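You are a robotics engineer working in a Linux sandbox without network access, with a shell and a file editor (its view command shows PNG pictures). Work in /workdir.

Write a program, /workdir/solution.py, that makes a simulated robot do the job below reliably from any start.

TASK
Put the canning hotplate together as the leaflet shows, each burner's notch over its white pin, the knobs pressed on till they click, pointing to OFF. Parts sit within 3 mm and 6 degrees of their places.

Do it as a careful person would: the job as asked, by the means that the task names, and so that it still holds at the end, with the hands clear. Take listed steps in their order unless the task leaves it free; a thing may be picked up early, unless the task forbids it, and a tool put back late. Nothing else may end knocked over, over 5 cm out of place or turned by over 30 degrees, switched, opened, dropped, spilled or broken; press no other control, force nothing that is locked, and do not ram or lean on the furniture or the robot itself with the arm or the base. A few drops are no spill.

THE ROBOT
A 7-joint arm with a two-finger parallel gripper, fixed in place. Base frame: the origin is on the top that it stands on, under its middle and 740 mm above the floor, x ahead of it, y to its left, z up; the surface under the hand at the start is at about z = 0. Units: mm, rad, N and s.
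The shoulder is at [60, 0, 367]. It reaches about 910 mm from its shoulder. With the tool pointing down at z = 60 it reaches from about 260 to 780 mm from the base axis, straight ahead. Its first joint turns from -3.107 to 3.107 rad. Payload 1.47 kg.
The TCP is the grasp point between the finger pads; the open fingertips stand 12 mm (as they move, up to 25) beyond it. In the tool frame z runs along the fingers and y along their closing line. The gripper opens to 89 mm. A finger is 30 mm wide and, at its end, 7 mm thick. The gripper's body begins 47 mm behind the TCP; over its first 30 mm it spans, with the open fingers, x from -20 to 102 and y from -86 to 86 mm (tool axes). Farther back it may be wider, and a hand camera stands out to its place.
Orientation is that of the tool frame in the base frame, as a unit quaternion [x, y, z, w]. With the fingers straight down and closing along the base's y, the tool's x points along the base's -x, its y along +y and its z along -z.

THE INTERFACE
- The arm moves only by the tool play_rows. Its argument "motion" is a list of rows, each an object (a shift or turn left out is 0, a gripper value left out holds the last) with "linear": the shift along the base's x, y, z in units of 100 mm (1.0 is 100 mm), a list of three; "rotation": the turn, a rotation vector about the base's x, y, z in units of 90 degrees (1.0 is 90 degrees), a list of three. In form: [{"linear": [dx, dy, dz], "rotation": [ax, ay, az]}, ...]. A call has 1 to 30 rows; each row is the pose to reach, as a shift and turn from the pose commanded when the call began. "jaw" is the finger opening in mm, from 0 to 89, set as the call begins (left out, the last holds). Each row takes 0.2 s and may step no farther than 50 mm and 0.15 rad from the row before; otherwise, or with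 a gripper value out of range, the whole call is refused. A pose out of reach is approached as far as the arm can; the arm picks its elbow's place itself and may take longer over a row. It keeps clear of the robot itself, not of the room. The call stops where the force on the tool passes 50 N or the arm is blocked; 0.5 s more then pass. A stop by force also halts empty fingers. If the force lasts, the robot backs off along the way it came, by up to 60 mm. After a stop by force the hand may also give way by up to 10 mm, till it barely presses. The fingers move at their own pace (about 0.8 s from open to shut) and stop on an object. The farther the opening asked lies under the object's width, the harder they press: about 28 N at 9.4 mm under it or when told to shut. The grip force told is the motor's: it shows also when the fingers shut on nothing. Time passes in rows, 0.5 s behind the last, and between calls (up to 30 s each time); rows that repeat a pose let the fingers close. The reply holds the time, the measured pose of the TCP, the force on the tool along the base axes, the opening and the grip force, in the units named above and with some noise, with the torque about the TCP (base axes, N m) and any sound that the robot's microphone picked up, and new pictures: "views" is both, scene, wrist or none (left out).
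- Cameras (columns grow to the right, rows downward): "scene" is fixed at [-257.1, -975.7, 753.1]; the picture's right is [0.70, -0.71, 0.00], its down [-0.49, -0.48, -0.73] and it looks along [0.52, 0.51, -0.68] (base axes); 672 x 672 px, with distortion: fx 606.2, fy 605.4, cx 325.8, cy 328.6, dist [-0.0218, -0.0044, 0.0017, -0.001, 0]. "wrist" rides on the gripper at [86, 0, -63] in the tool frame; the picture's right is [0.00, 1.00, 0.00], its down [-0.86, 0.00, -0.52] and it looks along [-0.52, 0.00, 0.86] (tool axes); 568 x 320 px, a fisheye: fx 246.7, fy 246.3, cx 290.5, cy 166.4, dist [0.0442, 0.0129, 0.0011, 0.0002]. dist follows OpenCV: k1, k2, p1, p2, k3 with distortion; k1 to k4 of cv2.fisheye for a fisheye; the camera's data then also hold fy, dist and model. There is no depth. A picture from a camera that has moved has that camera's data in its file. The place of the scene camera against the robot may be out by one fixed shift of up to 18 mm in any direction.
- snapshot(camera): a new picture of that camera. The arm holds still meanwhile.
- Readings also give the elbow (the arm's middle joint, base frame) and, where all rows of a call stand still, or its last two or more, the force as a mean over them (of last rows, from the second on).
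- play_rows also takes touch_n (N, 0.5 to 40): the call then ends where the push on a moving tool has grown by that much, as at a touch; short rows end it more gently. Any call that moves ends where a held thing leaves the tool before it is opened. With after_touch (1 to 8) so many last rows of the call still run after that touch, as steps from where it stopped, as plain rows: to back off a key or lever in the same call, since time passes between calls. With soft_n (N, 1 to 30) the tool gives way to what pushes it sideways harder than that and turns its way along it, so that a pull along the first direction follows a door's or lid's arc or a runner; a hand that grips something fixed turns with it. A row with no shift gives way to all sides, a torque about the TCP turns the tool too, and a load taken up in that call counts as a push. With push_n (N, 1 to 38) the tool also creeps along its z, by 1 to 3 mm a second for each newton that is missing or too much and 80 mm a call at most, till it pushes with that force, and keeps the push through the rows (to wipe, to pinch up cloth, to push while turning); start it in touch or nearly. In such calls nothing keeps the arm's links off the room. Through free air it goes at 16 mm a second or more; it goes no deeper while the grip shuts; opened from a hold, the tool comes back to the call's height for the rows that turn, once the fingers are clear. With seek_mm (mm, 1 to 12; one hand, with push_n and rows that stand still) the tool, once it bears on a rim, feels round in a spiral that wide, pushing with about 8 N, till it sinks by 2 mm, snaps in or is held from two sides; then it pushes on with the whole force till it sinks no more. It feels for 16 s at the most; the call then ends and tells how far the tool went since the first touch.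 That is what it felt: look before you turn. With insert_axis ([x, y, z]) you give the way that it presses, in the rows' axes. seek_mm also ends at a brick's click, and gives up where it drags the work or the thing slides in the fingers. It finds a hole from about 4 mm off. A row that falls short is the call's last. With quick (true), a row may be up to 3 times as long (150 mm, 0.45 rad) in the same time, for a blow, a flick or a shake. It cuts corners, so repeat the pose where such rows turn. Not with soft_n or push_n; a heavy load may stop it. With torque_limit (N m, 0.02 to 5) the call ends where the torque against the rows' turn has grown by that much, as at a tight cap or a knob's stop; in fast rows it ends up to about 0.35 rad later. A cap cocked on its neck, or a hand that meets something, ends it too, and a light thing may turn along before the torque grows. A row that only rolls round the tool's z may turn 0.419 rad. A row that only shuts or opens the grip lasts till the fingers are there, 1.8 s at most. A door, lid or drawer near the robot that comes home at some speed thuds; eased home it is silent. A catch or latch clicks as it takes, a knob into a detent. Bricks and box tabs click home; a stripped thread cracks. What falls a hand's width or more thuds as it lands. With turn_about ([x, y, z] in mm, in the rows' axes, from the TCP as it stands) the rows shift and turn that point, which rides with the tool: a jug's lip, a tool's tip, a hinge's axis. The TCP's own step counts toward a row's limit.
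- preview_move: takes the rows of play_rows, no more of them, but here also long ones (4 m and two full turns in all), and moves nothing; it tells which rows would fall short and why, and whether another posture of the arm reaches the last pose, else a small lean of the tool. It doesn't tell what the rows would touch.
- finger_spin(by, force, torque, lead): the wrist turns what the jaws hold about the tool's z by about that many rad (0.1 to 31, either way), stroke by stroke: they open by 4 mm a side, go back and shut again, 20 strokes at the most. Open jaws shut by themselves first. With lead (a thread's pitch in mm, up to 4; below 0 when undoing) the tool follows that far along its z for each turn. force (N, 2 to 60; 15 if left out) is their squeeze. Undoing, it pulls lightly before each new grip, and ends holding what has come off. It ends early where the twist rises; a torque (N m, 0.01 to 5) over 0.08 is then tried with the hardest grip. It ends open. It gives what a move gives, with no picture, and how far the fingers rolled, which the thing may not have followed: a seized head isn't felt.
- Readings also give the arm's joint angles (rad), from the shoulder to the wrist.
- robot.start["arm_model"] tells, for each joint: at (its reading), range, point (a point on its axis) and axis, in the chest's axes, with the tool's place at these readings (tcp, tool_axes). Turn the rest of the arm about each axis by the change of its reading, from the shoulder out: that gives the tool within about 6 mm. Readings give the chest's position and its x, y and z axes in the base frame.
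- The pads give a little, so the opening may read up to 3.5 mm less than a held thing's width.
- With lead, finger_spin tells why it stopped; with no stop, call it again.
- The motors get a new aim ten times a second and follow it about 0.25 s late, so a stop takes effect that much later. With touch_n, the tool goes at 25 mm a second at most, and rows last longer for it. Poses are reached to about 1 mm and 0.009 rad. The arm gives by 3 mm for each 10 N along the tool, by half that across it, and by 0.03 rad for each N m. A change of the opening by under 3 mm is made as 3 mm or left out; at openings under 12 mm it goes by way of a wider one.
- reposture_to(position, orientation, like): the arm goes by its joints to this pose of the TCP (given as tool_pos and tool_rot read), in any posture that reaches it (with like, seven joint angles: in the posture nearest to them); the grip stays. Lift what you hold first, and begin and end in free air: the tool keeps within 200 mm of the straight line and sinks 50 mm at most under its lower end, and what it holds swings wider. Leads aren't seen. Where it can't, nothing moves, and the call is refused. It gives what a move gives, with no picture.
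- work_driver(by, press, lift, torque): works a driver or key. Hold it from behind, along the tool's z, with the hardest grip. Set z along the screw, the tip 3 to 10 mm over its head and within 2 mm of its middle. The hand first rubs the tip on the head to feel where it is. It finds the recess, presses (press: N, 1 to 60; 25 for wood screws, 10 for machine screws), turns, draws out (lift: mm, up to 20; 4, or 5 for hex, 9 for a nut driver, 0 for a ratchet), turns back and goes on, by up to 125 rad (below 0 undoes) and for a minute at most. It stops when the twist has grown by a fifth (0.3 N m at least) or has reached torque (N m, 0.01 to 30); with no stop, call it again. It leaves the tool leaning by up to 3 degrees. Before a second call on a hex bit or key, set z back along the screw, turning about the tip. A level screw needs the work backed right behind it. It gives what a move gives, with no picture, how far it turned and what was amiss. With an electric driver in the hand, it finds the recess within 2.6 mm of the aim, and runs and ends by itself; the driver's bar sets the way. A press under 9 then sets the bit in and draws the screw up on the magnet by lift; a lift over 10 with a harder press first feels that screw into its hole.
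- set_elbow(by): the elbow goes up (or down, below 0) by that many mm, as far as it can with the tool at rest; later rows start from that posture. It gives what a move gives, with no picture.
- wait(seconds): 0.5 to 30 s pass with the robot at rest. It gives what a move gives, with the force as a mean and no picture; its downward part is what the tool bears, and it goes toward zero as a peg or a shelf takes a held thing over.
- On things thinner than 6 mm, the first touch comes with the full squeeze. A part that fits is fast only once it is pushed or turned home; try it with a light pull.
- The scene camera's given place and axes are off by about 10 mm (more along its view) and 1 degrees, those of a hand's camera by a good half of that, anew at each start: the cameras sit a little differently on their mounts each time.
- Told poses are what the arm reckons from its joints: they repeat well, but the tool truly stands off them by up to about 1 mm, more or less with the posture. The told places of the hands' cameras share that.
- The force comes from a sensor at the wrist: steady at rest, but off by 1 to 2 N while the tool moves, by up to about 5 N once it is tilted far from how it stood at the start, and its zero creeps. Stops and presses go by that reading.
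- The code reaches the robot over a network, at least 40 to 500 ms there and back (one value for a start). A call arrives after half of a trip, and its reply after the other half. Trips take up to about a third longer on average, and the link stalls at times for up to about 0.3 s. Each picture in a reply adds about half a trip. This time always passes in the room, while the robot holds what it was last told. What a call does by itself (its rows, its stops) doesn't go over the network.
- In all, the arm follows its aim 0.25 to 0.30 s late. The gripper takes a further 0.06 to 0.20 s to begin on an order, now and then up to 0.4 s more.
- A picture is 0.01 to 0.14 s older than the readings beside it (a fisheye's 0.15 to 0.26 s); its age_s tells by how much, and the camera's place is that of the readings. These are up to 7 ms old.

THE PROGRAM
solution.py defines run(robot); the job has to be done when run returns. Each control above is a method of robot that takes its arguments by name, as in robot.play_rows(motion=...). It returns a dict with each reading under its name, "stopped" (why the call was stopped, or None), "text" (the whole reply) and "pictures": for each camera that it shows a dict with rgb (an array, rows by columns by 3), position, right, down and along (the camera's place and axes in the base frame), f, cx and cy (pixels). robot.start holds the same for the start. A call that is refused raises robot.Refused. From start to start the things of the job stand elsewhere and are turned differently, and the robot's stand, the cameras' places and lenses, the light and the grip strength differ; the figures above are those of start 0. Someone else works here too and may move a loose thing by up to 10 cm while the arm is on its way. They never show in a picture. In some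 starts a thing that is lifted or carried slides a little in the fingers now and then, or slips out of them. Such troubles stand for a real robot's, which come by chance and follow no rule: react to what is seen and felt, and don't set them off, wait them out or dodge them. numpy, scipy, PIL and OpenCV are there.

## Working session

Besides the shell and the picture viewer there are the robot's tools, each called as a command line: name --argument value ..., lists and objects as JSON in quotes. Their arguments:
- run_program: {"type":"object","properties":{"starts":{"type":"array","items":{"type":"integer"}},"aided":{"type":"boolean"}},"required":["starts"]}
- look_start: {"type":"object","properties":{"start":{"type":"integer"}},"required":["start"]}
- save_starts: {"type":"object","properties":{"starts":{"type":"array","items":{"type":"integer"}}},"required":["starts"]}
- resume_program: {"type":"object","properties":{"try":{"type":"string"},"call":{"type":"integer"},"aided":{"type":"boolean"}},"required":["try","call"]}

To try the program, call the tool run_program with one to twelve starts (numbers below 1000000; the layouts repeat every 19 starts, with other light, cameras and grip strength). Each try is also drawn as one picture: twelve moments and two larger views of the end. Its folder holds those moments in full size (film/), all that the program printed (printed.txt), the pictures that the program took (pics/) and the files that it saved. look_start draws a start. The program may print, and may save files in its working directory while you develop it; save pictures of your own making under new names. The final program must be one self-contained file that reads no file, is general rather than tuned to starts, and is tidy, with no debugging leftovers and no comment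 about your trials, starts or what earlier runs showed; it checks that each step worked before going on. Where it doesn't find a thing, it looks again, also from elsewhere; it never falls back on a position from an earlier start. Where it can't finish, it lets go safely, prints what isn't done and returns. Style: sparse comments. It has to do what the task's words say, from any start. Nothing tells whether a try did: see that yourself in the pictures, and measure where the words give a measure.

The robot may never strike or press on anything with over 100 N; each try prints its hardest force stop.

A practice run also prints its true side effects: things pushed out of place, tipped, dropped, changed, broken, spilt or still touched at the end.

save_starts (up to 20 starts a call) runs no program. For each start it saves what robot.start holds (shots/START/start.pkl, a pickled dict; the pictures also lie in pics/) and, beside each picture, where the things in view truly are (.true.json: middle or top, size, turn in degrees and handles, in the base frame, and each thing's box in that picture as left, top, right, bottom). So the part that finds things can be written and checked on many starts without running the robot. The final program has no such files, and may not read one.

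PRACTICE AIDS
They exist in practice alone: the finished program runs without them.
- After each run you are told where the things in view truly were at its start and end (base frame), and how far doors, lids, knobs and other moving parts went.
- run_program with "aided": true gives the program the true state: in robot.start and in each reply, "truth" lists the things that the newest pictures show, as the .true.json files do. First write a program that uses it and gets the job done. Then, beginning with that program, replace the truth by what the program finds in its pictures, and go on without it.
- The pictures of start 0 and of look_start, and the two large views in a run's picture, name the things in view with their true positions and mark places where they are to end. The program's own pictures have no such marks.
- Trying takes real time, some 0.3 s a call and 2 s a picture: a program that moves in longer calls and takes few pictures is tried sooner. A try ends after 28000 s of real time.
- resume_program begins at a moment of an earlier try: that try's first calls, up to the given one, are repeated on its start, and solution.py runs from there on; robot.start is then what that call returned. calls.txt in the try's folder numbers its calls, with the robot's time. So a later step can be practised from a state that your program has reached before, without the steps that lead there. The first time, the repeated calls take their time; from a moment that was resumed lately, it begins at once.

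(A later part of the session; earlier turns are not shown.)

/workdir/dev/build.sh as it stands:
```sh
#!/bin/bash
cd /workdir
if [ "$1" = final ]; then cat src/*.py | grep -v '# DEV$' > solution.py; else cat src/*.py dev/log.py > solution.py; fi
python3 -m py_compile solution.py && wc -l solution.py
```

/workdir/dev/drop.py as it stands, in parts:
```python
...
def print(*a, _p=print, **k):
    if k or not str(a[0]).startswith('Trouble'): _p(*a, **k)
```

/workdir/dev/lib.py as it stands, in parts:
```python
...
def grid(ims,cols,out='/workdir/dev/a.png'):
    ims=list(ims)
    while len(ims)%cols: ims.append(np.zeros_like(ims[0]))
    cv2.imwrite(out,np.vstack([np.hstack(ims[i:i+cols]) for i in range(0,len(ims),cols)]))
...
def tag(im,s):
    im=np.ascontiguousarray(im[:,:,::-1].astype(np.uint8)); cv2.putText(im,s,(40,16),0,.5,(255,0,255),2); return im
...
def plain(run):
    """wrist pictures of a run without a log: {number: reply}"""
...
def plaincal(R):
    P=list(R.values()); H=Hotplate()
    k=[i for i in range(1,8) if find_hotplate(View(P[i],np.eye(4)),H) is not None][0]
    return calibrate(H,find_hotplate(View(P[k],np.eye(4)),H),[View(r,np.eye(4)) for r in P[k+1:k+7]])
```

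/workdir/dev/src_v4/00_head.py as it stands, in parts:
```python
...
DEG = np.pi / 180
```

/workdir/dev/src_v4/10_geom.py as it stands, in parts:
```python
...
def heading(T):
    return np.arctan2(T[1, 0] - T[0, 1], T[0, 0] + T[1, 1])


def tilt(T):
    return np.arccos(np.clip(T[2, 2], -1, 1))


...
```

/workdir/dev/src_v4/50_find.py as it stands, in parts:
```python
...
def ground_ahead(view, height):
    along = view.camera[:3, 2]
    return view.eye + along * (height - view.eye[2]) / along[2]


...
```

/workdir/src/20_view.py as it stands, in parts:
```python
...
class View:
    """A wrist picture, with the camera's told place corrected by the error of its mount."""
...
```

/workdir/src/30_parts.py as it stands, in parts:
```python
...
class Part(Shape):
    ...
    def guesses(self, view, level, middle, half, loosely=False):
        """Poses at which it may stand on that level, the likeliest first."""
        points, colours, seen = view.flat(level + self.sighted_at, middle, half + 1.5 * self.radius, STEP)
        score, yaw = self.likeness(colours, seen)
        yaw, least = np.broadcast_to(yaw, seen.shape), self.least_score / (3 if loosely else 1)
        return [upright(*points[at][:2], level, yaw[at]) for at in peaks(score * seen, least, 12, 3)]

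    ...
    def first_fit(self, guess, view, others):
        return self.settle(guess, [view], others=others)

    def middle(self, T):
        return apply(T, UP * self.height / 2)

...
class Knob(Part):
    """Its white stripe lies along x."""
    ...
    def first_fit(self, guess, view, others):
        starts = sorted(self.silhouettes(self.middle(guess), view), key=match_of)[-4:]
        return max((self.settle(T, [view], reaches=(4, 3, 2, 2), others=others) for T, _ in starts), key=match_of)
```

```bash
cd /workdir; dev/build.sh final; awk 'length>120' solution.py | wc -l; grep -nE 'say\(|truth|DEV|open\(|pickle|whiteness' solution.py; python3 -m pyflakes solution.py 2>&1 | head; python3 - <<'EOF'
import ast,re,collections
s=open('/workdir/solution.py').read(); t=ast.parse(s)
names=[n.name for n in ast.walk(t) if isinstance(n,(ast.FunctionDef,ast.ClassDef))]
for n in set(names):
    if len(re.findall(r'\b'+n+r'\b',s))<2: print('unused',n)
for n in t.body:
    if isinstance(n,ast.Assign):
        for x in n.targets:
            if isinstance(x,ast.Name) and len(re.findall(r'\b'+x.id+r'\b',s))<2: print('unused',x.id)
EOF
cp solution.py dev/final_v3.py; diff dev/final_v2.py dev/final_v3.py
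```

```text
1528 solution.py
0
python3.13: No module named pyflakes
unused run
222a223,227
> def ruddiness(rgb):
>     """Sets red paint off from wood, even where glare pales it."""
>     return redness(rgb) - yellowness(rgb)
> 
> 
703c708
<     tone = staticmethod(redness)
---
>     tone = staticmethod(ruddiness)
716c721
<         return redness(rgb) > .55
---
>         return ruddiness(rgb) > .25
729,731c734,746
<     def whiteness(self, T, view):
<         ends = apply(T, [self.stripe, self.stripe * (-1, 1, 1)])
<         return np.diff(redness(view.colours(view.project(ends))).mean(1))[0]
---
>     def silhouettes(self, middle, view):
>         """For many turns and leans: the pose at which it covers the red patch best, and how well."""
>         eye, (_, colours, seen) = view.eye - middle, view.flat(middle[2], middle, 52, 1.)
>         red = (np.clip((ruddiness(colours) - .2) * 6, -1, 1) * seen).astype(np.float32)
>         layers = [(solid.corners, 1) for solid in self.solids] + [(list(product((3.5, 15.5), (-1.2, 1.2), [26.2])), -2)]
>         for lean, yaw in product([np.zeros(3), *circle(12 * DEG, 0, 6), *circle(24 * DEG, 0, 12)], DEGREES[::15]):
>             T, mask = pose(turn=lean) @ upright(0, 0, -self.height / 2, yaw), np.zeros((81, 81), np.float32)
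>             for corners, weight in layers:
>                 corners = apply(T, corners)
>                 cast = corners - (corners - eye) * corners[:, 2:] / (corners[:, 2:] - eye[2])
>                 cv2.fillConvexPoly(mask, cv2.convexHull(np.int32((cast[:, 1::-1] + 40) * 16)), weight, shift=4)
>             _, score, _, (y, x) = cv2.minMaxLoc(cv2.matchTemplate(red, mask, cv2.TM_CCORR))
>             yield pose(middle + (x - 12, y - 12, 0)) @ T, score
734,736c749,750
<         """Tries the fin all ways round; the stripe tells which end is which."""
<         fits = [self.settle(guess @ spun(k * np.pi / 4), [view], reaches=(6, 4, 2), others=others) for k in range(8)]
<         return self.settle(max(fits, key=lambda f: f[1] + self.whiteness(f[0], view))[0], [view], others=others)
---
>         starts = sorted(self.silhouettes(self.middle(guess), view), key=match_of)[-4:]
>         return max((self.settle(T, [view], reaches=(4, 3, 2, 2), others=others) for T, _ in starts), key=match_of)
```

run_program --starts '[112,113,114,115,116,117,118,119,120,122,128]'

```text
start 112: the program ran to its end; ended at 511 s after 224 calls; force stops 0; side effects: none; picture: runs/040_start112/film.png
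truly, at the start (base frame, mm): canning hotplate middle [270.0, -330.0, 40.0], turned -90.0 degrees; drip ring middle [187.0, 55.0, 16.0], turned -90.0 degrees; large burner head middle [257.0, -577.0, 19.0], turned 168.0 degrees; large burner cap middle [367.0, -36.0, 16.0], turned -29.0 degrees; pan support middle [430.0, 95.0, 28.0], turned 0.0 degrees; drip ring middle [167.0, -744.0, 16.0], turned 92.0 degrees; small burner head middle [267.0, -69.0, 19.0], turned 58.0 degrees; small burner cap middle [346.0, -568.0, 16.0], turned 171.0 degrees; pan support middle [347.0, -766.0, 28.0], turned -11.0 degrees; canning hotplate knob middle [180.0, -80.0, 21.0], turned -50.0 degrees; canning hotplate knob middle [32.0, -581.0, 13.0], turned -9.0 degrees
truly, at the end (base frame, mm): canning hotplate middle [270.0, -330.0, 40.0], turned -90.0 degrees; drip ring middle [291.0, -244.0, 66.0], turned -164.0 degrees; large burner head middle [290.0, -244.0, 71.0], turned -91.0 degrees; large burner cap middle [290.0, -244.0, 84.0], turned -74.0 degrees; pan support middle [290.0, -245.0, 82.0], turned -90.0 degrees; drip ring middle [290.0, -416.0, 66.0], turned 107.0 degrees; small burner head middle [291.0, -416.0, 71.0], turned -90.0 degrees; small burner cap middle [290.0, -415.0, 84.0], turned 171.0 degrees; pan support middle [290.0, -417.0, 82.0], turned -90.0 degrees; canning hotplate knob middle [179.0, -244.0, 73.0], turned -90.0 degrees; canning hotplate knob middle [179.0, -416.0, 73.0], turned -90.0 degrees; canning hotplate leaflet middle [530.0, -330.0, 133.0], turned -90.0 degrees; burner board middle [275.0, 5.0, 4.0], turned -90.0 degrees

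start 113: the program ran to its end; ended at 486 s after 229 calls; force stops 0; side effects: none; picture: runs/040_start113/film.png
truly, at the start (base frame, mm): canning hotplate middle [288.0, -337.0, 40.0], turned -92.0 degrees; drip ring middle [187.0, 55.0, 16.0], turned -90.0 degrees; large burner head middle [285.0, -580.0, 19.0], turned -125.0 degrees; large burner cap middle [380.0, -80.0, 16.0], turned -90.0 degrees; pan support middle [372.0, 141.0, 28.0], turned -16.0 degrees; drip ring middle [166.0, -761.0, 16.0], turned 179.0 degrees; small burner head middle [353.0, 5.0, 19.0], turned 121.0 degrees; small burner cap middle [380.0, -580.0, 16.0], turned -90.0 degrees; pan support middle [357.0, -764.0, 28.0], turned -22.0 degrees; canning hotplate knob middle [180.0, -80.0, 21.0], turned -50.0 degrees; canning hotplate knob middle [126.0, -568.0, 21.0], turned -12.0 degrees; second burner board middle [275.0, -665.0, 4.0], turned -90.0 degrees
truly, at the end (base frame, mm): canning hotplate middle [288.0, -337.0, 40.0], turned -92.0 degrees; drip ring middle [310.0, -252.0, 66.0], turned -151.0 degrees; large burner head middle [310.0, -252.0, 71.0], turned -89.0 degrees; large burner cap middle [310.0, -251.0, 84.0], turned -122.0 degrees; pan support middle [310.0, -252.0, 82.0], turned -92.0 degrees; drip ring middle [305.0, -424.0, 66.0], turned -152.0 degrees; small burner head middle [306.0, -423.0, 71.0], turned -91.0 degrees; small burner cap middle [306.0, -424.0, 84.0], turned -91.0 degrees; pan support middle [304.0, -423.0, 82.0], turned -2.0 degrees; canning hotplate knob middle [199.0, -249.0, 73.0], turned -92.0 degrees; canning hotplate knob middle [194.0, -421.0, 73.0], turned -92.0 degrees; canning hotplate leaflet middle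 [533.0, -324.0, 133.0], turned -90.0 degrees; burner board middle [275.0, 5.0, 4.0], turned -90.0 degrees; second burner board middle [275.0, -665.0, 4.0], turned -90.0 degrees

start 114: the program ran to its end; ended at 507 s after 256 calls; force stops 0; side effects: none; picture: runs/040_start114/film.png
truly, at the start (base frame, mm): canning hotplate middle [270.0, -330.0, 40.0], turned -90.0 degrees; drip ring middle [187.0, 55.0, 16.0], turned -90.0 degrees; large burner head middle [285.0, -580.0, 19.0], turned -125.0 degrees; large burner cap middle [380.0, -80.0, 16.0], turned -90.0 degrees; pan support middle [357.0, 66.0, 28.0], turned 8.0 degrees; drip ring middle [103.0, -696.0, 14.0], turned -112.0 degrees; small burner head middle [285.0, -80.0, 19.0], turned -55.0 degrees; small burner cap middle [373.0, -574.0, 16.0], turned -105.0 degrees; pan support middle [391.0, -737.0, 28.0], turned 136.0 degrees; canning hotplate knob middle [180.0, -80.0, 21.0], turned -50.0 degrees; canning hotplate knob middle [91.0, -576.0, 13.0], turned 93.0 degrees; canning hotplate leaflet middle [530.0, -330.0, 133.0], turned -90.0 degrees; burner board middle [275.0, 5.0, 4.0], turned -90.0 degrees
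truly, at the end (base frame, mm): canning hotplate middle [270.0, -330.0, 40.0], turned -90.0 degrees; drip ring middle [290.0, -245.0, 66.0], turned -168.0 degrees; large burner head middle [290.0, -244.0, 71.0], turned -92.0 degrees; large burner cap middle [289.0, -244.0, 84.0], turned -138.0 degrees; pan support middle [290.0, -244.0, 82.0], turned -90.0 degrees; drip ring middle [291.0, -416.0, 66.0], turned -81.0 degrees; small burner head middle [290.0, -416.0, 71.0], turned -89.0 degrees; small burner cap middle [290.0, -416.0, 84.0], turned -104.0 degrees; pan support middle [290.0, -417.0, 82.0], turned 180.0 degrees; canning hotplate knob middle [179.0, -244.0, 73.0], turned -91.0 degrees; canning hotplate knob middle [179.0, -416.0, 73.0], turned -90.0 degrees; canning hotplate leaflet middle [530.0, -330.0, 133.0], turned -90.0 degrees; burner board middle [275.0, 5.0, 4.0], turned -90.0 degrees
Trouble: the large burner cap slipped out of the fingers

start 115: the program ran to its end; ended at 504 s after 225 calls; force stops 0; side effects: none; picture: runs/040_start115/film.png
truly, at the start (base frame, mm): canning hotplate middle [270.0, -330.0, 40.0], turned -90.0 degrees; drip ring middle [187.0, 55.0, 16.0], turned -90.0 degrees; large burner head middle [285.0, -580.0, 19.0], turned -125.0 degrees; large burner cap middle [380.0, -80.0, 16.0], turned -90.0 degrees; pan support middle [397.0, 98.0, 28.0], turned -3.0 degrees; drip ring middle [162.0, -759.0, 16.0], turned -69.0 degrees; small burner head middle [291.0, -22.0, 19.0], turned 31.0 degrees; small burner cap middle [383.0, -593.0, 16.0], turned 11.0 degrees; pan support middle [348.0, -713.0, 32.0], turned -90.0 degrees; canning hotplate knob middle [180.0, -80.0, 21.0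], turned -50.0 degrees; canning hotplate knob middle [117.0, -587.0, 19.0], turned 14.0 degrees; canning hotplate leaflet middle [530.0, -330.0, 133.0], turned -90.0 degrees; burner board middle [275.0, 5.0, 4.0], turned -90.0 degrees; yellow napkin middle [541.0, 122.0, 21.0], its own corners [[591.0, 221.0, 6.0], [539.0, 141.0, 1.0], [532.0, 23.0, 1.0], [547.0, 140.0, 64.0]], 17% lying open
truly, at the end (base frame, mm): canning hotplate middle [269.0, -331.0, 40.0], turned -90.0 degrees; drip ring middle [290.0, -244.0, 66.0], turned -163.0 degrees; large burner cap middle [289.0, -244.0, 84.0], turned -138.0 degrees; pan support middle [289.0, -245.0, 82.0], turned -90.0 degrees; drip ring middle [289.0, -417.0, 66.0], turned -54.0 degrees; small burner head middle [290.0, -417.0, 71.0], turned -90.0 degrees; small burner cap middle [290.0, -416.0, 84.0], turned 12.0 degrees; pan support middle [290.0, -417.0, 82.0], turned -90.0 degrees; canning hotplate knob middle [178.0, -245.0, 73.0], turned -90.0 degrees; canning hotplate knob middle [178.0, -417.0, 73.0], turned -89.0 degrees; canning hotplate leaflet middle [530.0, -330.0, 133.0], turned -90.0 degrees; burner board middle [275.0, 5.0, 4.0], turned -90.0 degrees

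start 116: the program ran to its end; ended at 438 s after 242 calls; force stops 0; side effects: none; picture: runs/040_start116/film.png
truly, at the start (base frame, mm): canning hotplate middle [286.0, -334.0, 40.0], turned -92.0 degrees; drip ring middle [187.0, 55.0, 16.0], turned -90.0 degrees; large burner head middle [285.0, -580.0, 19.0], turned -125.0 degrees; large burner cap middle [380.0, -80.0, 16.0], turned -90.0 degrees; pan support middle [436.0, 89.0, 28.0], turned -146.0 degrees; drip ring middle [159.0, -761.0, 16.0], turned 27.0 degrees; small burner head middle [287.0, -104.0, 19.0], turned 36.0 degrees; small burner cap middle [380.0, -580.0, 16.0], turned -90.0 degrees; pan support middle [348.0, -713.0, 32.0], turned -90.0 degrees; canning hotplate knob middle [180.0, -80.0, 21.0], turned -50.0 degrees; canning hotplate knob middle [138.0, -562.0, 21.0], turned 4.0 degrees; canning hotplate leaflet middle [530.0, -330.0, 133.0], turned -90.0 degrees; burner board middle [275.0, 5.0, 4.0], turned -90.0 degrees
truly, at the end (base frame, mm): canning hotplate middle [286.0, -334.0, 40.0], turned -92.0 degrees; drip ring middle [309.0, -250.0, 66.0], turned -151.0 degrees; large burner head middle [308.0, -249.0, 71.0], turned -92.0 degrees; large burner cap middle [308.0, -249.0, 84.0], turned -122.0 degrees; pan support middle [309.0, -249.0, 82.0], turned 178.0 degrees; drip ring middle [303.0, -421.0, 66.0], turned 54.0 degrees; small burner head middle [303.0, -421.0, 71.0], turned -92.0 degrees; small burner cap middle [303.0, -421.0, 84.0], turned -92.0 degrees; pan support middle [304.0, -421.0, 82.0], turned -92.0 degrees; canning hotplate knob middle [198.0, -246.0, 73.0], turned -92.0 degrees; canning hotplate knob middle [193.0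, -418.0, 73.0], turned -92.0 degrees; canning hotplate leaflet middle [530.0, -330.0, 133.0], turned -90.0 degrees; burner board middle [275.0, 5.0, 4.0], turned -90.0 degrees

start 117: the program ran to its end; ended at 501 s after 238 calls; force stops 0; side effects: none; picture: runs/040_start117/film.png
truly, at the start (base frame, mm): canning hotplate middle [283.0, -337.0, 40.0], turned -88.0 degrees; drip ring middle [187.0, 55.0, 16.0], turned -90.0 degrees; large burner head middle [285.0, -580.0, 19.0], turned -125.0 degrees; large burner cap middle [380.0, -80.0, 16.0], turned -90.0 degrees; pan support middle [371.0, 93.0, 28.0], turned 56.0 degrees; drip ring middle [183.0, -770.0, 16.0], turned -62.0 degrees; small burner head middle [282.0, -100.0, 19.0], turned -139.0 degrees; small burner cap middle [372.0, -598.0, 16.0], turned -144.0 degrees; pan support middle [383.0, -726.0, 28.0], turned -102.0 degrees; canning hotplate knob middle [180.0, -80.0, 21.0], turned -50.0 degrees; canning hotplate knob middle [175.0, -588.0, 21.0], turned 17.0 degrees
truly, at the end (base frame, mm): canning hotplate middle [283.0, -337.0, 40.0], turned -88.0 degrees; drip ring middle [301.0, -251.0, 66.0], turned -163.0 degrees; large burner head middle [301.0, -251.0, 71.0], turned -89.0 degrees; large burner cap middle [301.0, -251.0, 84.0], turned -119.0 degrees; pan support middle [301.0, -251.0, 82.0], turned 2.0 degrees; drip ring middle [306.0, -424.0, 66.0], turned -47.0 degrees; small burner head middle [306.0, -423.0, 71.0], turned -89.0 degrees; small burner cap middle [306.0, -423.0, 84.0], turned -143.0 degrees; pan support middle [306.0, -423.0, 82.0], turned -178.0 degrees; canning hotplate knob middle [190.0, -254.0, 73.0], turned -89.0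 degrees; canning hotplate knob middle [195.0, -426.0, 73.0], turned -88.0 degrees; canning hotplate leaflet middle [534.0, -358.0, 133.0], turned -89.0 degrees; burner board middle [275.0, 5.0, 4.0], turned -90.0 degrees; second burner board middle [275.0, -665.0, 4.0], turned -90.0 degrees

start 118: the program ran to its end; ended at 541 s after 242 calls; force stops 0; side effects: none; picture: runs/040_start118/film.png
truly, at the start (base frame, mm): canning hotplate middle [320.0, 120.0, 40.0], turned -90.0 degrees; drip ring middle [237.0, 505.0, 16.0], turned -90.0 degrees; large burner head middle [349.0, -133.0, 19.0], turned 167.0 degrees; large burner cap middle [424.0, 387.0, 16.0], turned 131.0 degrees; pan support middle [460.0, 567.0, 28.0], turned 175.0 degrees; drip ring middle [189.0, -281.0, 16.0], turned -30.0 degrees; small burner head middle [337.0, 425.0, 19.0], turned -180.0 degrees; small burner cap middle [451.0, -138.0, 16.0], turned -125.0 degrees; pan support middle [460.0, -284.0, 28.0], turned 49.0 degrees; canning hotplate knob middle [230.0, 370.0, 21.0], turned -50.0 degrees; canning hotplate knob middle [244.0, -118.0, 21.0], turned -110.0 degrees; canning hotplate leaflet middle [580.0, 120.0, 133.0], turned -90.0 degrees; burner board middle [325.0, 455.0, 4.0], turned -90.0 degrees
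truly, at the end (base frame, mm): canning hotplate middle [320.0, 120.0, 40.0], turned -90.0 degrees; drip ring middle [340.0, 206.0, 66.0], turned -121.0 degrees; large burner head middle [340.0, 206.0, 71.0], turned -90.0 degrees; large burner cap middle [340.0, 206.0, 84.0], turned 116.0 degrees; pan support middle [340.0, 206.0, 82.0], turned 180.0 degrees; drip ring middle [340.0, 33.0, 66.0], turned 44.0 degrees; small burner head middle [340.0, 34.0, 71.0], turned -91.0 degrees; small burner cap middle [340.0, 35.0, 84.0], turned -94.0 degrees; pan support middle [341.0, 33.0, 82.0], turned 90.0 degrees; canning hotplate knob middle [229.0, 206.0, 73.0], turned -90.0 degrees; canning hotplate knob middle [229.0, 34.0, 73.0], turned -90.0 degrees; canning hotplate leaflet middle [580.0, 120.0, 133.0], turned -90.0 degrees; burner board middle [325.0, 455.0, 4.0], turned -90.0 degrees; second burner board middle [325.0, -215.0, 4.0], turned -90.0 degrees
Trouble: the large burner head was not gripped

start 119: the program ran to its end; ended at 483 s after 223 calls; force stops 0; side effects: none; picture: runs/040_start119/film.png
truly, at the start (base frame, mm): canning hotplate middle [270.0, -330.0, 40.0], turned -90.0 degrees; drip ring middle [187.0, 55.0, 16.0], turned -90.0 degrees; large burner head middle [285.0, -580.0, 19.0], turned -125.0 degrees; large burner cap middle [380.0, -80.0, 16.0], turned -90.0 degrees; pan support middle [408.0, 50.0, 28.0], turned -101.0 degrees; drip ring middle [184.0, -769.0, 16.0], turned 169.0 degrees; small burner head middle [288.0, -30.0, 19.0], turned -85.0 degrees; small burner cap middle [380.0, -580.0, 16.0], turned -90.0 degrees; pan support middle [348.0, -713.0, 32.0], turned -90.0 degrees; canning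 hotplate knob middle [180.0, -80.0, 21.0], turned -50.0 degrees; canning hotplate knob middle [178.0, -602.0, 21.0], turned -109.0 degrees; canning hotplate leaflet middle [538.0, -340.0, 133.0], turned -90.0 degrees; burner board middle [275.0, 5.0, 4.0], turned -90.0 degrees; yellow napkin middle [542.0, 122.0, 21.0], its own corners [[590.0, 222.0, 5.0], [539.0, 141.0, 1.0], [531.0, 23.0, 1.0], [550.0, 142.0, 61.0]], 17% lying open
truly, at the end (base frame, mm): canning hotplate middle [270.0, -330.0, 40.0], turned -90.0 degrees; drip ring middle [290.0, -244.0, 66.0], turned -166.0 degrees; large burner head middle [290.0, -245.0, 71.0], turned -90.0 degrees; large burner cap middle [291.0, -245.0, 84.0], turned -135.0 degrees; pan support middle [290.0, -245.0, 82.0], turned -180.0 degrees; drip ring middle [290.0, -416.0, 66.0], turned -177.0 degrees; small burner head middle [290.0, -416.0, 71.0], turned -91.0 degrees; small burner cap middle [290.0, -415.0, 84.0], turned -90.0 degrees; pan support middle [290.0, -416.0, 82.0], turned -90.0 degrees; canning hotplate knob middle [179.0, -244.0, 73.0], turned -90.0 degrees; canning hotplate knob middle [179.0, -416.0, 73.0], turned -90.0 degrees; canning hotplate leaflet middle [538.0, -340.0, 133.0], turned -90.0 degrees; burner board middle [275.0, 5.0, 4.0], turned -90.0 degrees

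start 120: the program ran to its end; ended at 497 s after 260 calls; force stops 0; side effects: none; picture: runs/040_start120/film.png
truly, at the start (base frame, mm): canning hotplate middle [283.0, -341.0, 40.0], turned -89.0 degrees; drip ring middle [187.0, 55.0, 16.0], turned -90.0 degrees; large burner head middle [285.0, -580.0, 19.0], turned -125.0 degrees; large burner cap middle [380.0, -80.0, 16.0], turned -90.0 degrees; pan support middle [385.0, 110.0, 28.0], turned -24.0 degrees; drip ring middle [165.0, -748.0, 16.0], turned -180.0 degrees; small burner head middle [257.0, -99.0, 19.0], turned 9.0 degrees; small burner cap middle [380.0, -580.0, 16.0], turned -90.0 degrees; pan support middle [348.0, -713.0, 32.0], turned -90.0 degrees; canning hotplate knob middle [180.0, -80.0, 21.0], turned -50.0 degrees; canning hotplate knob middle [198.0, -592.0, 21.0], turned 71.0 degrees; canning hotplate leaflet middle [530.0, -330.0, 133.0], turned -90.0 degrees; yellow napkin middle [541.0, 122.0, 21.0], its own corners [[591.0, 221.0, 6.0], [539.0, 141.0, 1.0], [532.0, 23.0, 1.0], [547.0, 140.0, 64.0]], 17% lying open; burner board middle [275.0, 5.0, 4.0], turned -90.0 degrees
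truly, at the end (base frame, mm): canning hotplate middle [283.0, -341.0, 40.0], turned -89.0 degrees; drip ring middle [303.0, -255.0, 66.0], turned -162.0 degrees; large burner head middle [302.0, -254.0, 71.0], turned -90.0 degrees; large burner cap middle [302.0, -255.0, 84.0], turned -120.0 degrees; pan support middle [302.0, -254.0, 82.0], turned -89.0 degrees; drip ring middle [304.0, -426.0, 66.0], turned -164.0 degrees; small burner head middle [305.0, -427.0, 71.0], turned -89.0 degrees; small burner cap middle [305.0, -427.0, 84.0], turned -119.0 degrees; pan support middle [305.0, -427.0, 82.0], turned -89.0 degrees; canning hotplate knob middle [191.0, -256.0, 73.0], turned -90.0 degrees; canning hotplate knob middle [194.0, -428.0, 73.0], turned -89.0 degrees; canning hotplate leaflet middle [530.0, -330.0, 133.0], turned -90.0 degrees; burner board middle [275.0, 5.0, 4.0], turned -90.0 degrees; second burner board middle [275.0, -665.0, 4.0], turned -90.0 degrees
Trouble: the small burner head was not gripped

start 122: the program ran to its end; ended at 530 s after 273 calls; force stops 0; side effects: none; picture: runs/040_start122/film.png
truly, at the start (base frame, mm): canning hotplate middle [284.0, -340.0, 40.0], turned -91.0 degrees; drip ring middle [187.0, 55.0, 16.0], turned -90.0 degrees; large burner head middle [305.0, -627.0, 19.0], turned -102.0 degrees; large burner cap middle [380.0, -80.0, 16.0], turned -90.0 degrees; pan support middle [381.0, 117.0, 28.0], turned -152.0 degrees; drip ring middle [130.0, -717.0, 16.0], turned 65.0 degrees; small burner head middle [276.0, -104.0, 19.0], turned 83.0 degrees; small burner cap middle [380.0, -580.0, 16.0], turned -90.0 degrees; pan support middle [357.0, -772.0, 28.0], turned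 -58.0 degrees; canning hotplate knob middle [180.0, -80.0, 21.0], turned -50.0 degrees; canning hotplate knob middle [114.0, -568.0, 18.0], turned 59.0 degrees; canning hotplate leaflet middle [530.0, -330.0, 133.0], turned -90.0 degrees
truly, at the end (base frame, mm): canning hotplate middle [284.0, -340.0, 40.0], turned -91.0 degrees; drip ring middle [305.0, -255.0, 66.0], turned -151.0 degrees; large burner head middle [305.0, -254.0, 71.0], turned -91.0 degrees; large burner cap middle [305.0, -253.0, 84.0], turned -99.0 degrees; pan support middle [306.0, -254.0, 82.0], turned 179.0 degrees; drip ring middle [303.0, -426.0, 66.0], turned 86.0 degrees; small burner head middle [304.0, -426.0, 71.0], turned -93.0 degrees; small burner cap middle [303.0, -426.0, 84.0], turned -87.0 degrees; pan support middle [304.0, -426.0, 82.0], turned -1.0 degrees; canning hotplate knob middle [194.0, -253.0, 73.0], turned -91.0 degrees; canning hotplate knob middle [193.0, -425.0, 73.0], turned -90.0 degrees; canning hotplate leaflet middle [530.0, -330.0, 133.0], turned -90.0 degrees; burner board middle [275.0, 5.0, 4.0], turned -90.0 degrees; second burner board middle [275.0, -665.0, 4.0], turned -90.0 degrees
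Trouble: the drip ring slipped out of the fingers
Trouble: the large burner cap slipped out of the fingers

start 128: the program ran to its end; ended at 550 s after 246 calls; force stops 0; side effects: none; picture: runs/040_start128/film.png
truly, at the start (base frame, mm): canning hotplate middle [270.0, -330.0, 40.0], turned -90.0 degrees; drip ring middle [187.0, 55.0, 16.0], turned -90.0 degrees; large burner head middle [279.0, -568.0, 19.0], turned 76.0 degrees; large burner cap middle [359.0, -78.0, 16.0], turned -117.0 degrees; pan support middle [401.0, 65.0, 28.0], turned -18.0 degrees; drip ring middle [172.0, -708.0, 16.0], turned -126.0 degrees; small burner head middle [274.0, -69.0, 19.0], turned -106.0 degrees; small burner cap middle [415.0, -599.0, 16.0], turned 159.0 degrees; pan support middle [413.0, -740.0, 28.0], turned 131.0 degrees; canning hotplate knob middle [180.0, -80.0, 21.0], turned -50.0 degrees; canning hotplate knob middle [116.0, -585.0, 18.0], turned 128.0 degrees
truly, at the end (base frame, mm): canning hotplate middle [270.0, -330.0, 40.0], turned -90.0 degrees; drip ring middle [291.0, -245.0, 66.0], turned -165.0 degrees; large burner head middle [290.0, -244.0, 71.0], turned -89.0 degrees; large burner cap middle [290.0, -245.0, 84.0], turned -162.0 degrees; pan support middle [291.0, -245.0, 82.0], turned -90.0 degrees; drip ring middle [289.0, -416.0, 66.0], turned -111.0 degrees; small burner head middle [290.0, -416.0, 71.0], turned -90.0 degrees; small burner cap middle [290.0, -415.0, 84.0], turned 144.0 degrees; pan support middle [290.0, -417.0, 82.0], turned 180.0 degrees; canning hotplate knob middle [179.0, -244.0, 73.0], turned -90.0 degrees; canning hotplate knob middle [179.0, -416.0, 73.0], turned -90.0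 degrees; canning hotplate leaflet middle [530.0, -330.0, 133.0], turned -90.0 degrees; burner board middle [275.0, 5.0, 4.0], turned -90.0 degrees
Trouble: the knob has moved
```

```bash
cd /workdir/dev; cat > chk2.py <<'EOF'
import numpy as np
D={112:((270,-330,-90),[(291,-244),(290,-244,-91),(290,-244),(290,-245,-90),(179,-244,-90)],[(290,-416),(291,-416,-90),(290,-415),(290,-417,-90),(179,-416,-90)]),
113:((288,-337,-92),[(310,-252),(310,-252,-89),(310,-251),(310,-252,-92),(199,-249,-92)],[(305,-424),(306,-423,-91),(306,-424),(304,-423,-2),(194,-421,-92)]),
114:((270,-330,-90),[(290,-245),(290,-244,-92),(289,-244),(290,-244,-90),(179,-244,-91)],[(291,-416),(290,-416,-89),(290,-416),(290,-417,180),(179,-416,-90)]),
115:((269,-331,-90),[(290,-244),None,(289,-244),(289,-245,-90),(178,-245,-90)],[(289,-417),(290,-417,-90),(290,-416),(290,-417,-90),(178,-417,-89)]),
116:((286,-334,-92),[(309,-250),(308,-249,-92),(308,-249),(309,-249,178),(198,-246,-92)],[(303,-421),(303,-421,-92),(303,-421),(304,-421,-92),(193,-418,-92)]),
117:((283,-337,-88),[(301,-251),(301,-251,-89),(301,-251),(301,-251,2),(190,-254,-89)],[(306,-424),(306,-423,-89),(306,-423),(306,-423,-178),(195,-426,-88)]),
118:((320,120,-90),[(340,206),(340,206,-90),(340,206),(340,206,180),(229,206,-90)],[(340,33),(340,34,-91),(340,35),(341,33,90),(229,34,-90)]),
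119:((270,-330,-90),[(290,-244),(290,-245,-90),(291,-245),(290,-245,-180),(179,-244,-90)],[(290,-416),(290,-416,-91),(290,-415),(290,-416,-90),(179,-416,-90)]),
120:((283,-341,-89),[(303,-255),(302,-254,-90),(302,-255),(302,-254,-89),(191,-256,-90)],[(304,-426),(305,-427,-89),(305,-427),(305,-427,-89),(194,-428,-89)]),
122:((284,-340,-91),[(305,-255),(305,-254,-91),(305,-253),(306,-254,179),(194,-253,-91)],[(303,-426),(304,-426,-93),(303,-426),(304,-426,-1),(193,-425,-90)]),
128:((270,-330,-90),[(291,-245),(290,-244,-89),(290,-245),(291,-245,-90),(179,-244,-90)],[(289,-416),(290,-416,-90),(290,-415),(290,-417,180),(179,-416,-90)])}
EOF
sed -n '/^for n,/,$p' chk.py >> chk2.py; python3 chk2.py; cd ../runs; ls 040_start118; for n in 118 120 128; do echo == $n; cat 040_start$n/printed.txt; grep -niE 'stop|touch' 040_start$n/calls.txt | cut -c1-200 | head -8; done; head -5 040_start118/calls.txt | cut -c1-250
```

```text
112 worst mm 1.0 worst deg 1.0
113 worst mm 1.5 worst deg 3.0
114 worst mm 1.0 worst deg 2.0
115 worst mm 1.4 worst deg 1.0
116 worst mm 1.6 worst deg 0.0
117 worst mm 1.8 worst deg 1.0
118 worst mm 1.4 worst deg 1.0
119 worst mm 1.4 worst deg 1.0
120 worst mm 1.5 worst deg 1.0
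122 worst mm 1.6 worst deg 2.0
128 worst mm 1.4 worst deg 1.0
calls.txt
film
film.png
pics
printed.txt
solution.py
== 118
Trouble: the large burner head was not gripped
== 120
Trouble: the small burner head was not gripped
== 128
Trouble: the knob has moved
1 1.2 s play_rows
2 2.5 s reposture_to
3 6.5 s reposture_to
4 7.6 s play_rows
5 9.7 s reposture_to
```

View /workdir/runs/040_start115/film.png

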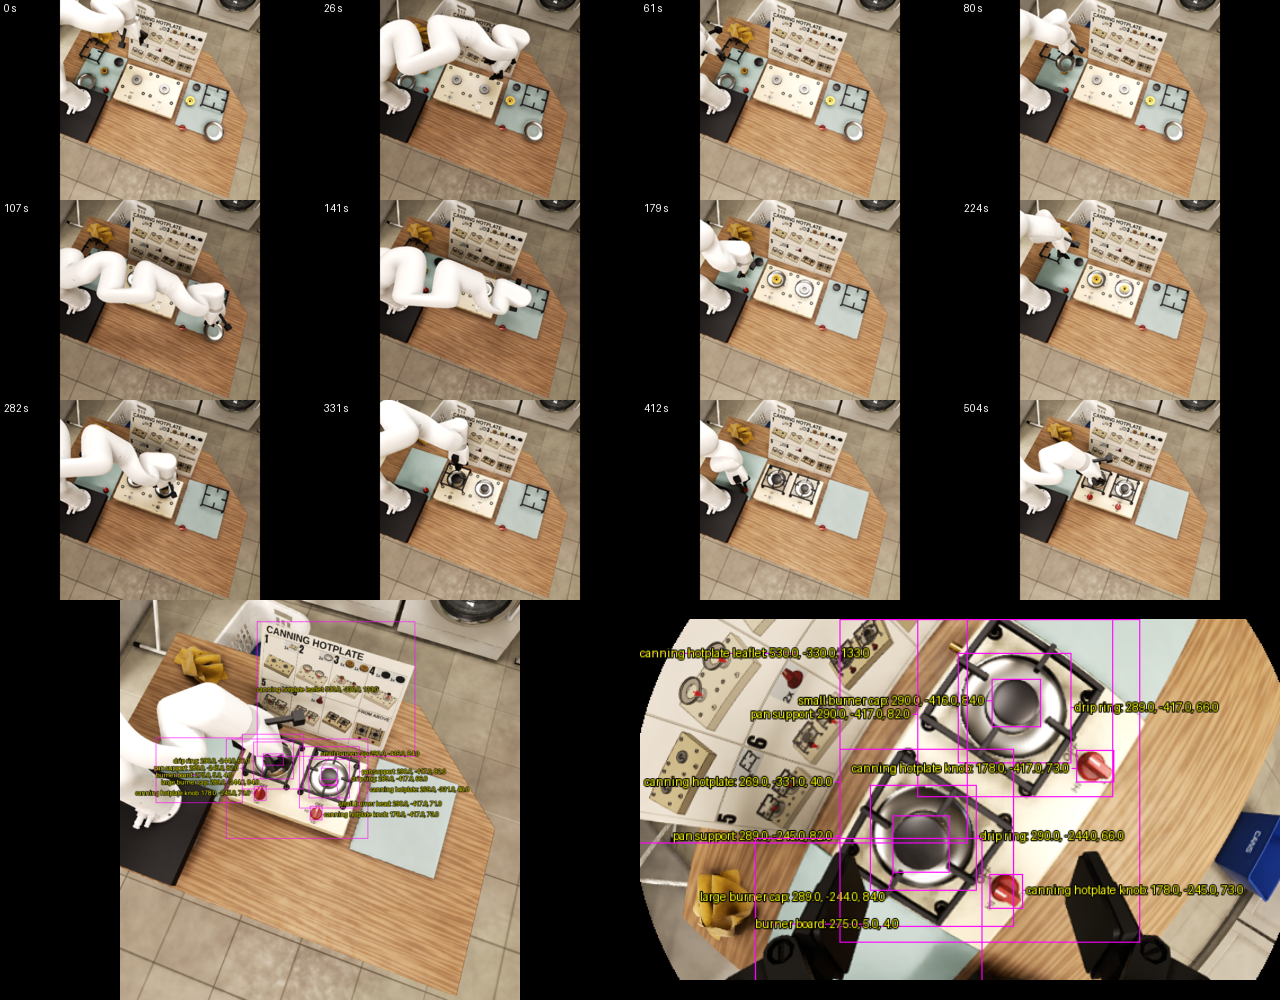

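```bash
cd /workdir/dev; cat g17.py; for n in 118 120; do ls ../runs/040_start$n/pics | grep wrist.png | cut -c1-3 | tr '\n' ' '; echo; done; sed -n 55,100p ../runs/040_start118/calls.txt | tr '\n' ';'
```

```text
from lib import *
run,a,b=sys.argv[1],int(sys.argv[2]),int(sys.argv[3])
F=sorted(glob.glob(f'/workdir/runs/{run}/pics/*wrist.png'))[a:b]
ims=[tag(cv2.imread(f)[:,60:520,::-1],f.split('/')[-1][:3]) for f in F]
grid([cv2.resize(i,None,fx=.55,fy=.55,interpolation=cv2.INTER_AREA) for i in ims],6)
000 005 007 010 012 015 018 020 026 030 033 037 046 051 055 059 069 075 079 083 092 095 097 100 104 113 118 121 125 133 137 143 149 156 161 165 171 179 183 188 191 200 202 207 211 214 224 226 231 234 237 245 251 255 258 267 272 277 279 281 283 285 
000 003 006 008 011 014 016 019 021 025 029 032 036 046 051 055 059 067 072 075 079 087 093 095 099 108 111 113 116 119 128 133 137 144 153 158 161 164 172 177 181 185 194 197 201 205 209 217 219 223 227 230 238 241 246 251 254 262 287 290 292 295 297 300 
55 128.0 s play_rows;56 129.1 s play_rows;57 132.3 s reposture_to;58 134.8 s reposture_to;59 136.8 s play_rows;60 139.4 s play_rows;61 144.8 s reposture_to;62 145.8 s play_rows;63 148.9 s play_rows;64 150.4 s play_rows;65 152.0 s play_rows;66 153.6 s play_rows;67 155.5 s play_rows;68 157.5 s reposture_to;69 159.2 s play_rows;70 166.5 s reposture_to;71 167.5 s play_rows;72 173.4 s reposture_to;73 174.4 s play_rows;74 177.7 s reposture_to;75 178.8 s play_rows;76 182.2 s play_rows;77 187.2 s reposture_to;78 188.3 s play_rows;79 191.4 s play_rows;80 192.6 s play_rows;81 194.1 s play_rows;82 195.8 s play_rows;83 197.3 s reposture_to;84 199.0 s reposture_to;85 200.7 s reposture_to;86 201.8 s play_rows;87 207.3 s play_rows;88 208.7 s play_rows;89 210.5 s play_rows;90 211.5 s play_rows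;91 214.1 s reposture_to;92 215.2 s reposture_to;93 216.8 s play_rows;94 219.3 s play_rows;95 225.6 s reposture_to;96 226.8 s play_rows;97 229.9 s play_rows;98 231.4 s play_rows;99 233.2 s play_rows;100 234.9 s play_rows;
```

```bash
cd /workdir/dev; cat > g20.py <<'EOF'
from lib import *
ims=[]
for run,K in (('040_start118',(83,92,95,97,100,104,113,118)),('040_start120',(99,108,111,113,116,119,128,133))):
    for k in K: ims.append(tag(cv2.imread(f'/workdir/runs/{run}/pics/{k:03d}_wrist.png')[:,100:480,::-1],f'{run[-3:]} {k}'))
grid(ims,4)
EOF
python3 g20.py
```

```text
(no output)
```

View /workdir/dev/a.png

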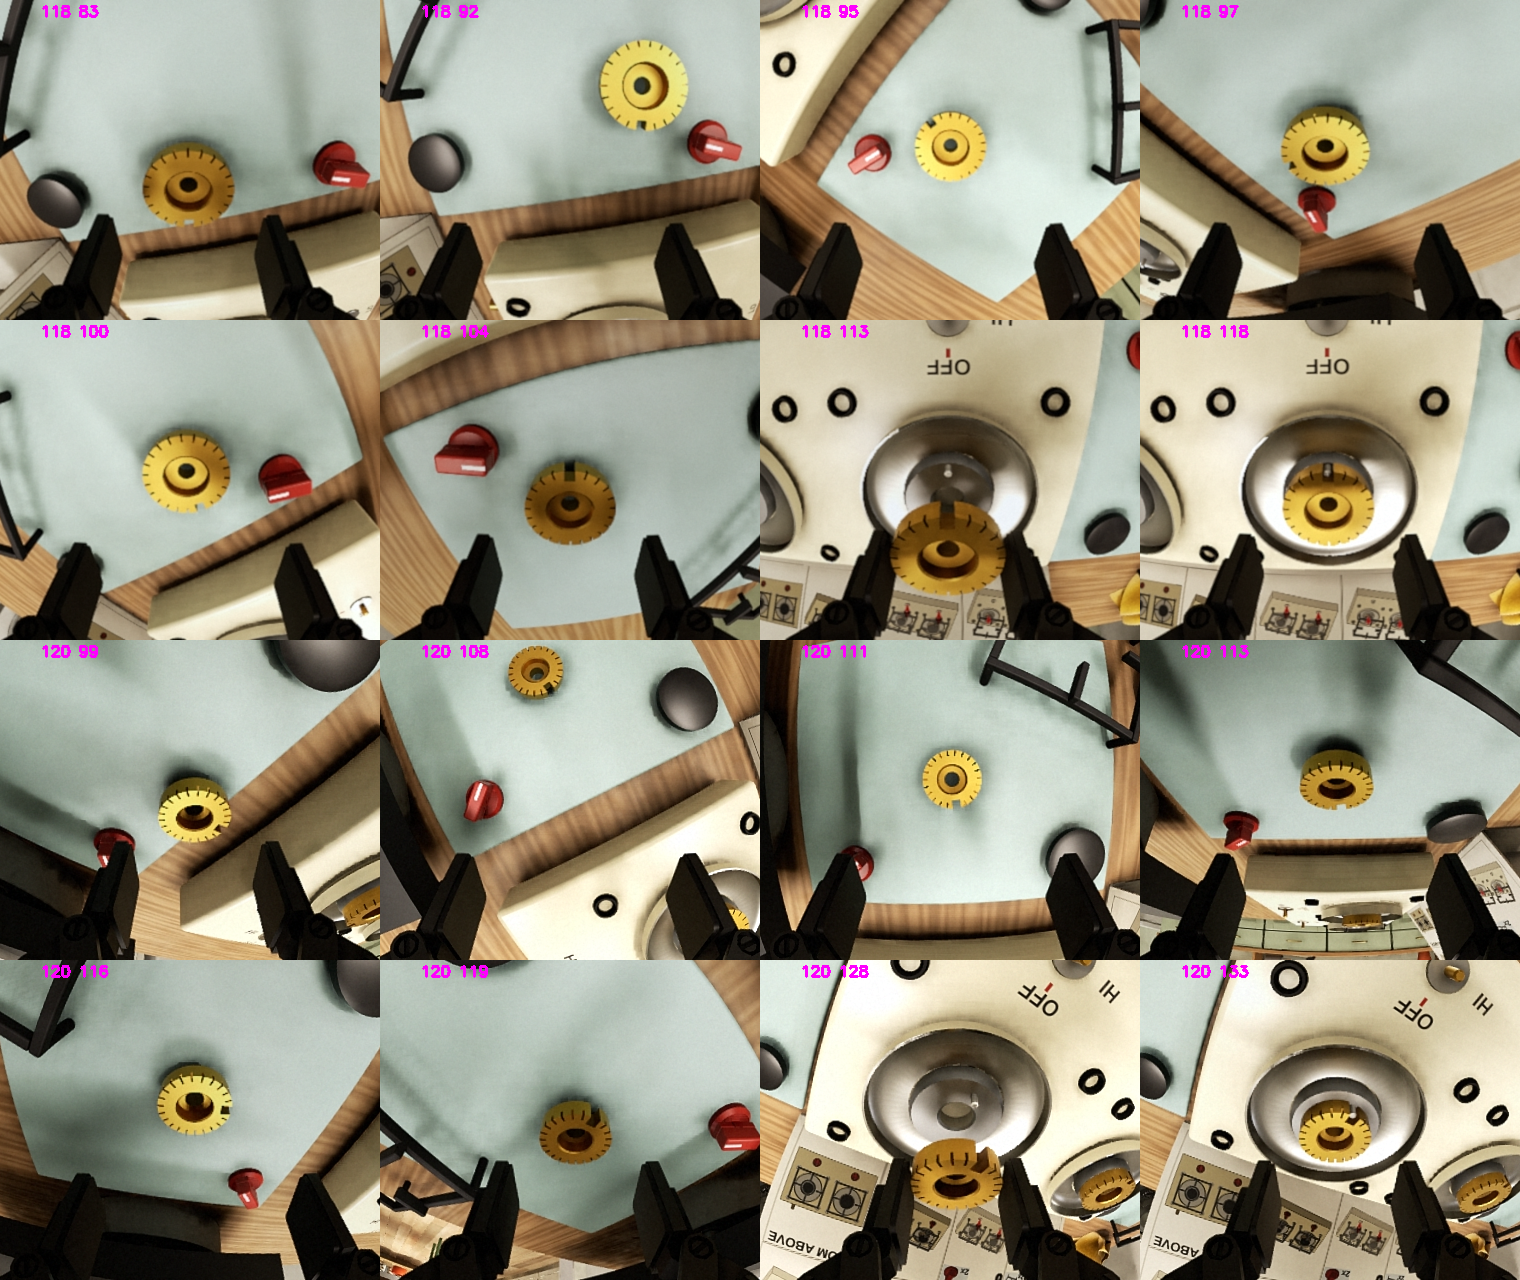

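```bash
cd /workdir/dev; cat > g21.py <<'EOF'
from lib import *
R=plain('040_start128'); plate,mount,m=plaincal(R); K=list(R)[-20:]; print(K)
knob=Knob(); ims=[]
for k in K:
    v=View(R[k],mount)
    F=[knob.first_fit(T,v,[]) for z in (0,8) for T in knob.guesses(v,z,ground_ahead(v,10),150)]
    F=[f for f in F if f[1]>.5]
    s=''
    if F:
        T,mm=max(F,key=match_of); s=f'{mm:.2f} t{tilt(T)/DEG:.0f} y{heading(T)/DEG:.0f}'; print(k,knob.middle(T),s)
    ims.append(cv2.resize(tag(v.image[:,100:480],f'{k} {s}'),None,fx=.8,fy=.8,interpolation=cv2.INTER_AREA))
grid(ims,5)
EOF
python3 g21.py
```

```text
[210, 219, 221, 226, 229, 233, 242, 247, 252, 255, 259, 262, 265, 273, 278, 281, 283, 286, 288, 290]
226 [ 119.02 -585.55    8.49] 0.79 t41 y-32
229 [179.97 -80.08  14.51] 1.00 t2 y41
233 [178.63 -81.31  19.65] 1.00 t0 y40
242 [ -77.79 -220.86   22.9 ] 0.51 t15 y-119
252 [ 115.69 -584.49   16.35] 0.95 t25 y-140
255 [  44.44 -599.83   15.15] 1.00 t2 y-125
259 [  45.53 -598.96   14.22] 0.96 t0 y-125
262 [  45.46 -599.63   13.99] 0.99 t0 y-124
265 [  45.36 -599.24   12.83] 1.00 t0 y-124
273 [  14.19 -397.93   11.83] 0.54 t28 y-121
281 [ 164.27 -240.45   21.34] 0.64 t17 y-7
283 [ 162.7  -415.89   22.94] 0.63 t14 y-0
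286 [ 144.65 -453.74   23.34] 0.90 t7 y-0
290 [ 160.49 -226.49   23.66] 0.88 t16 y5
```

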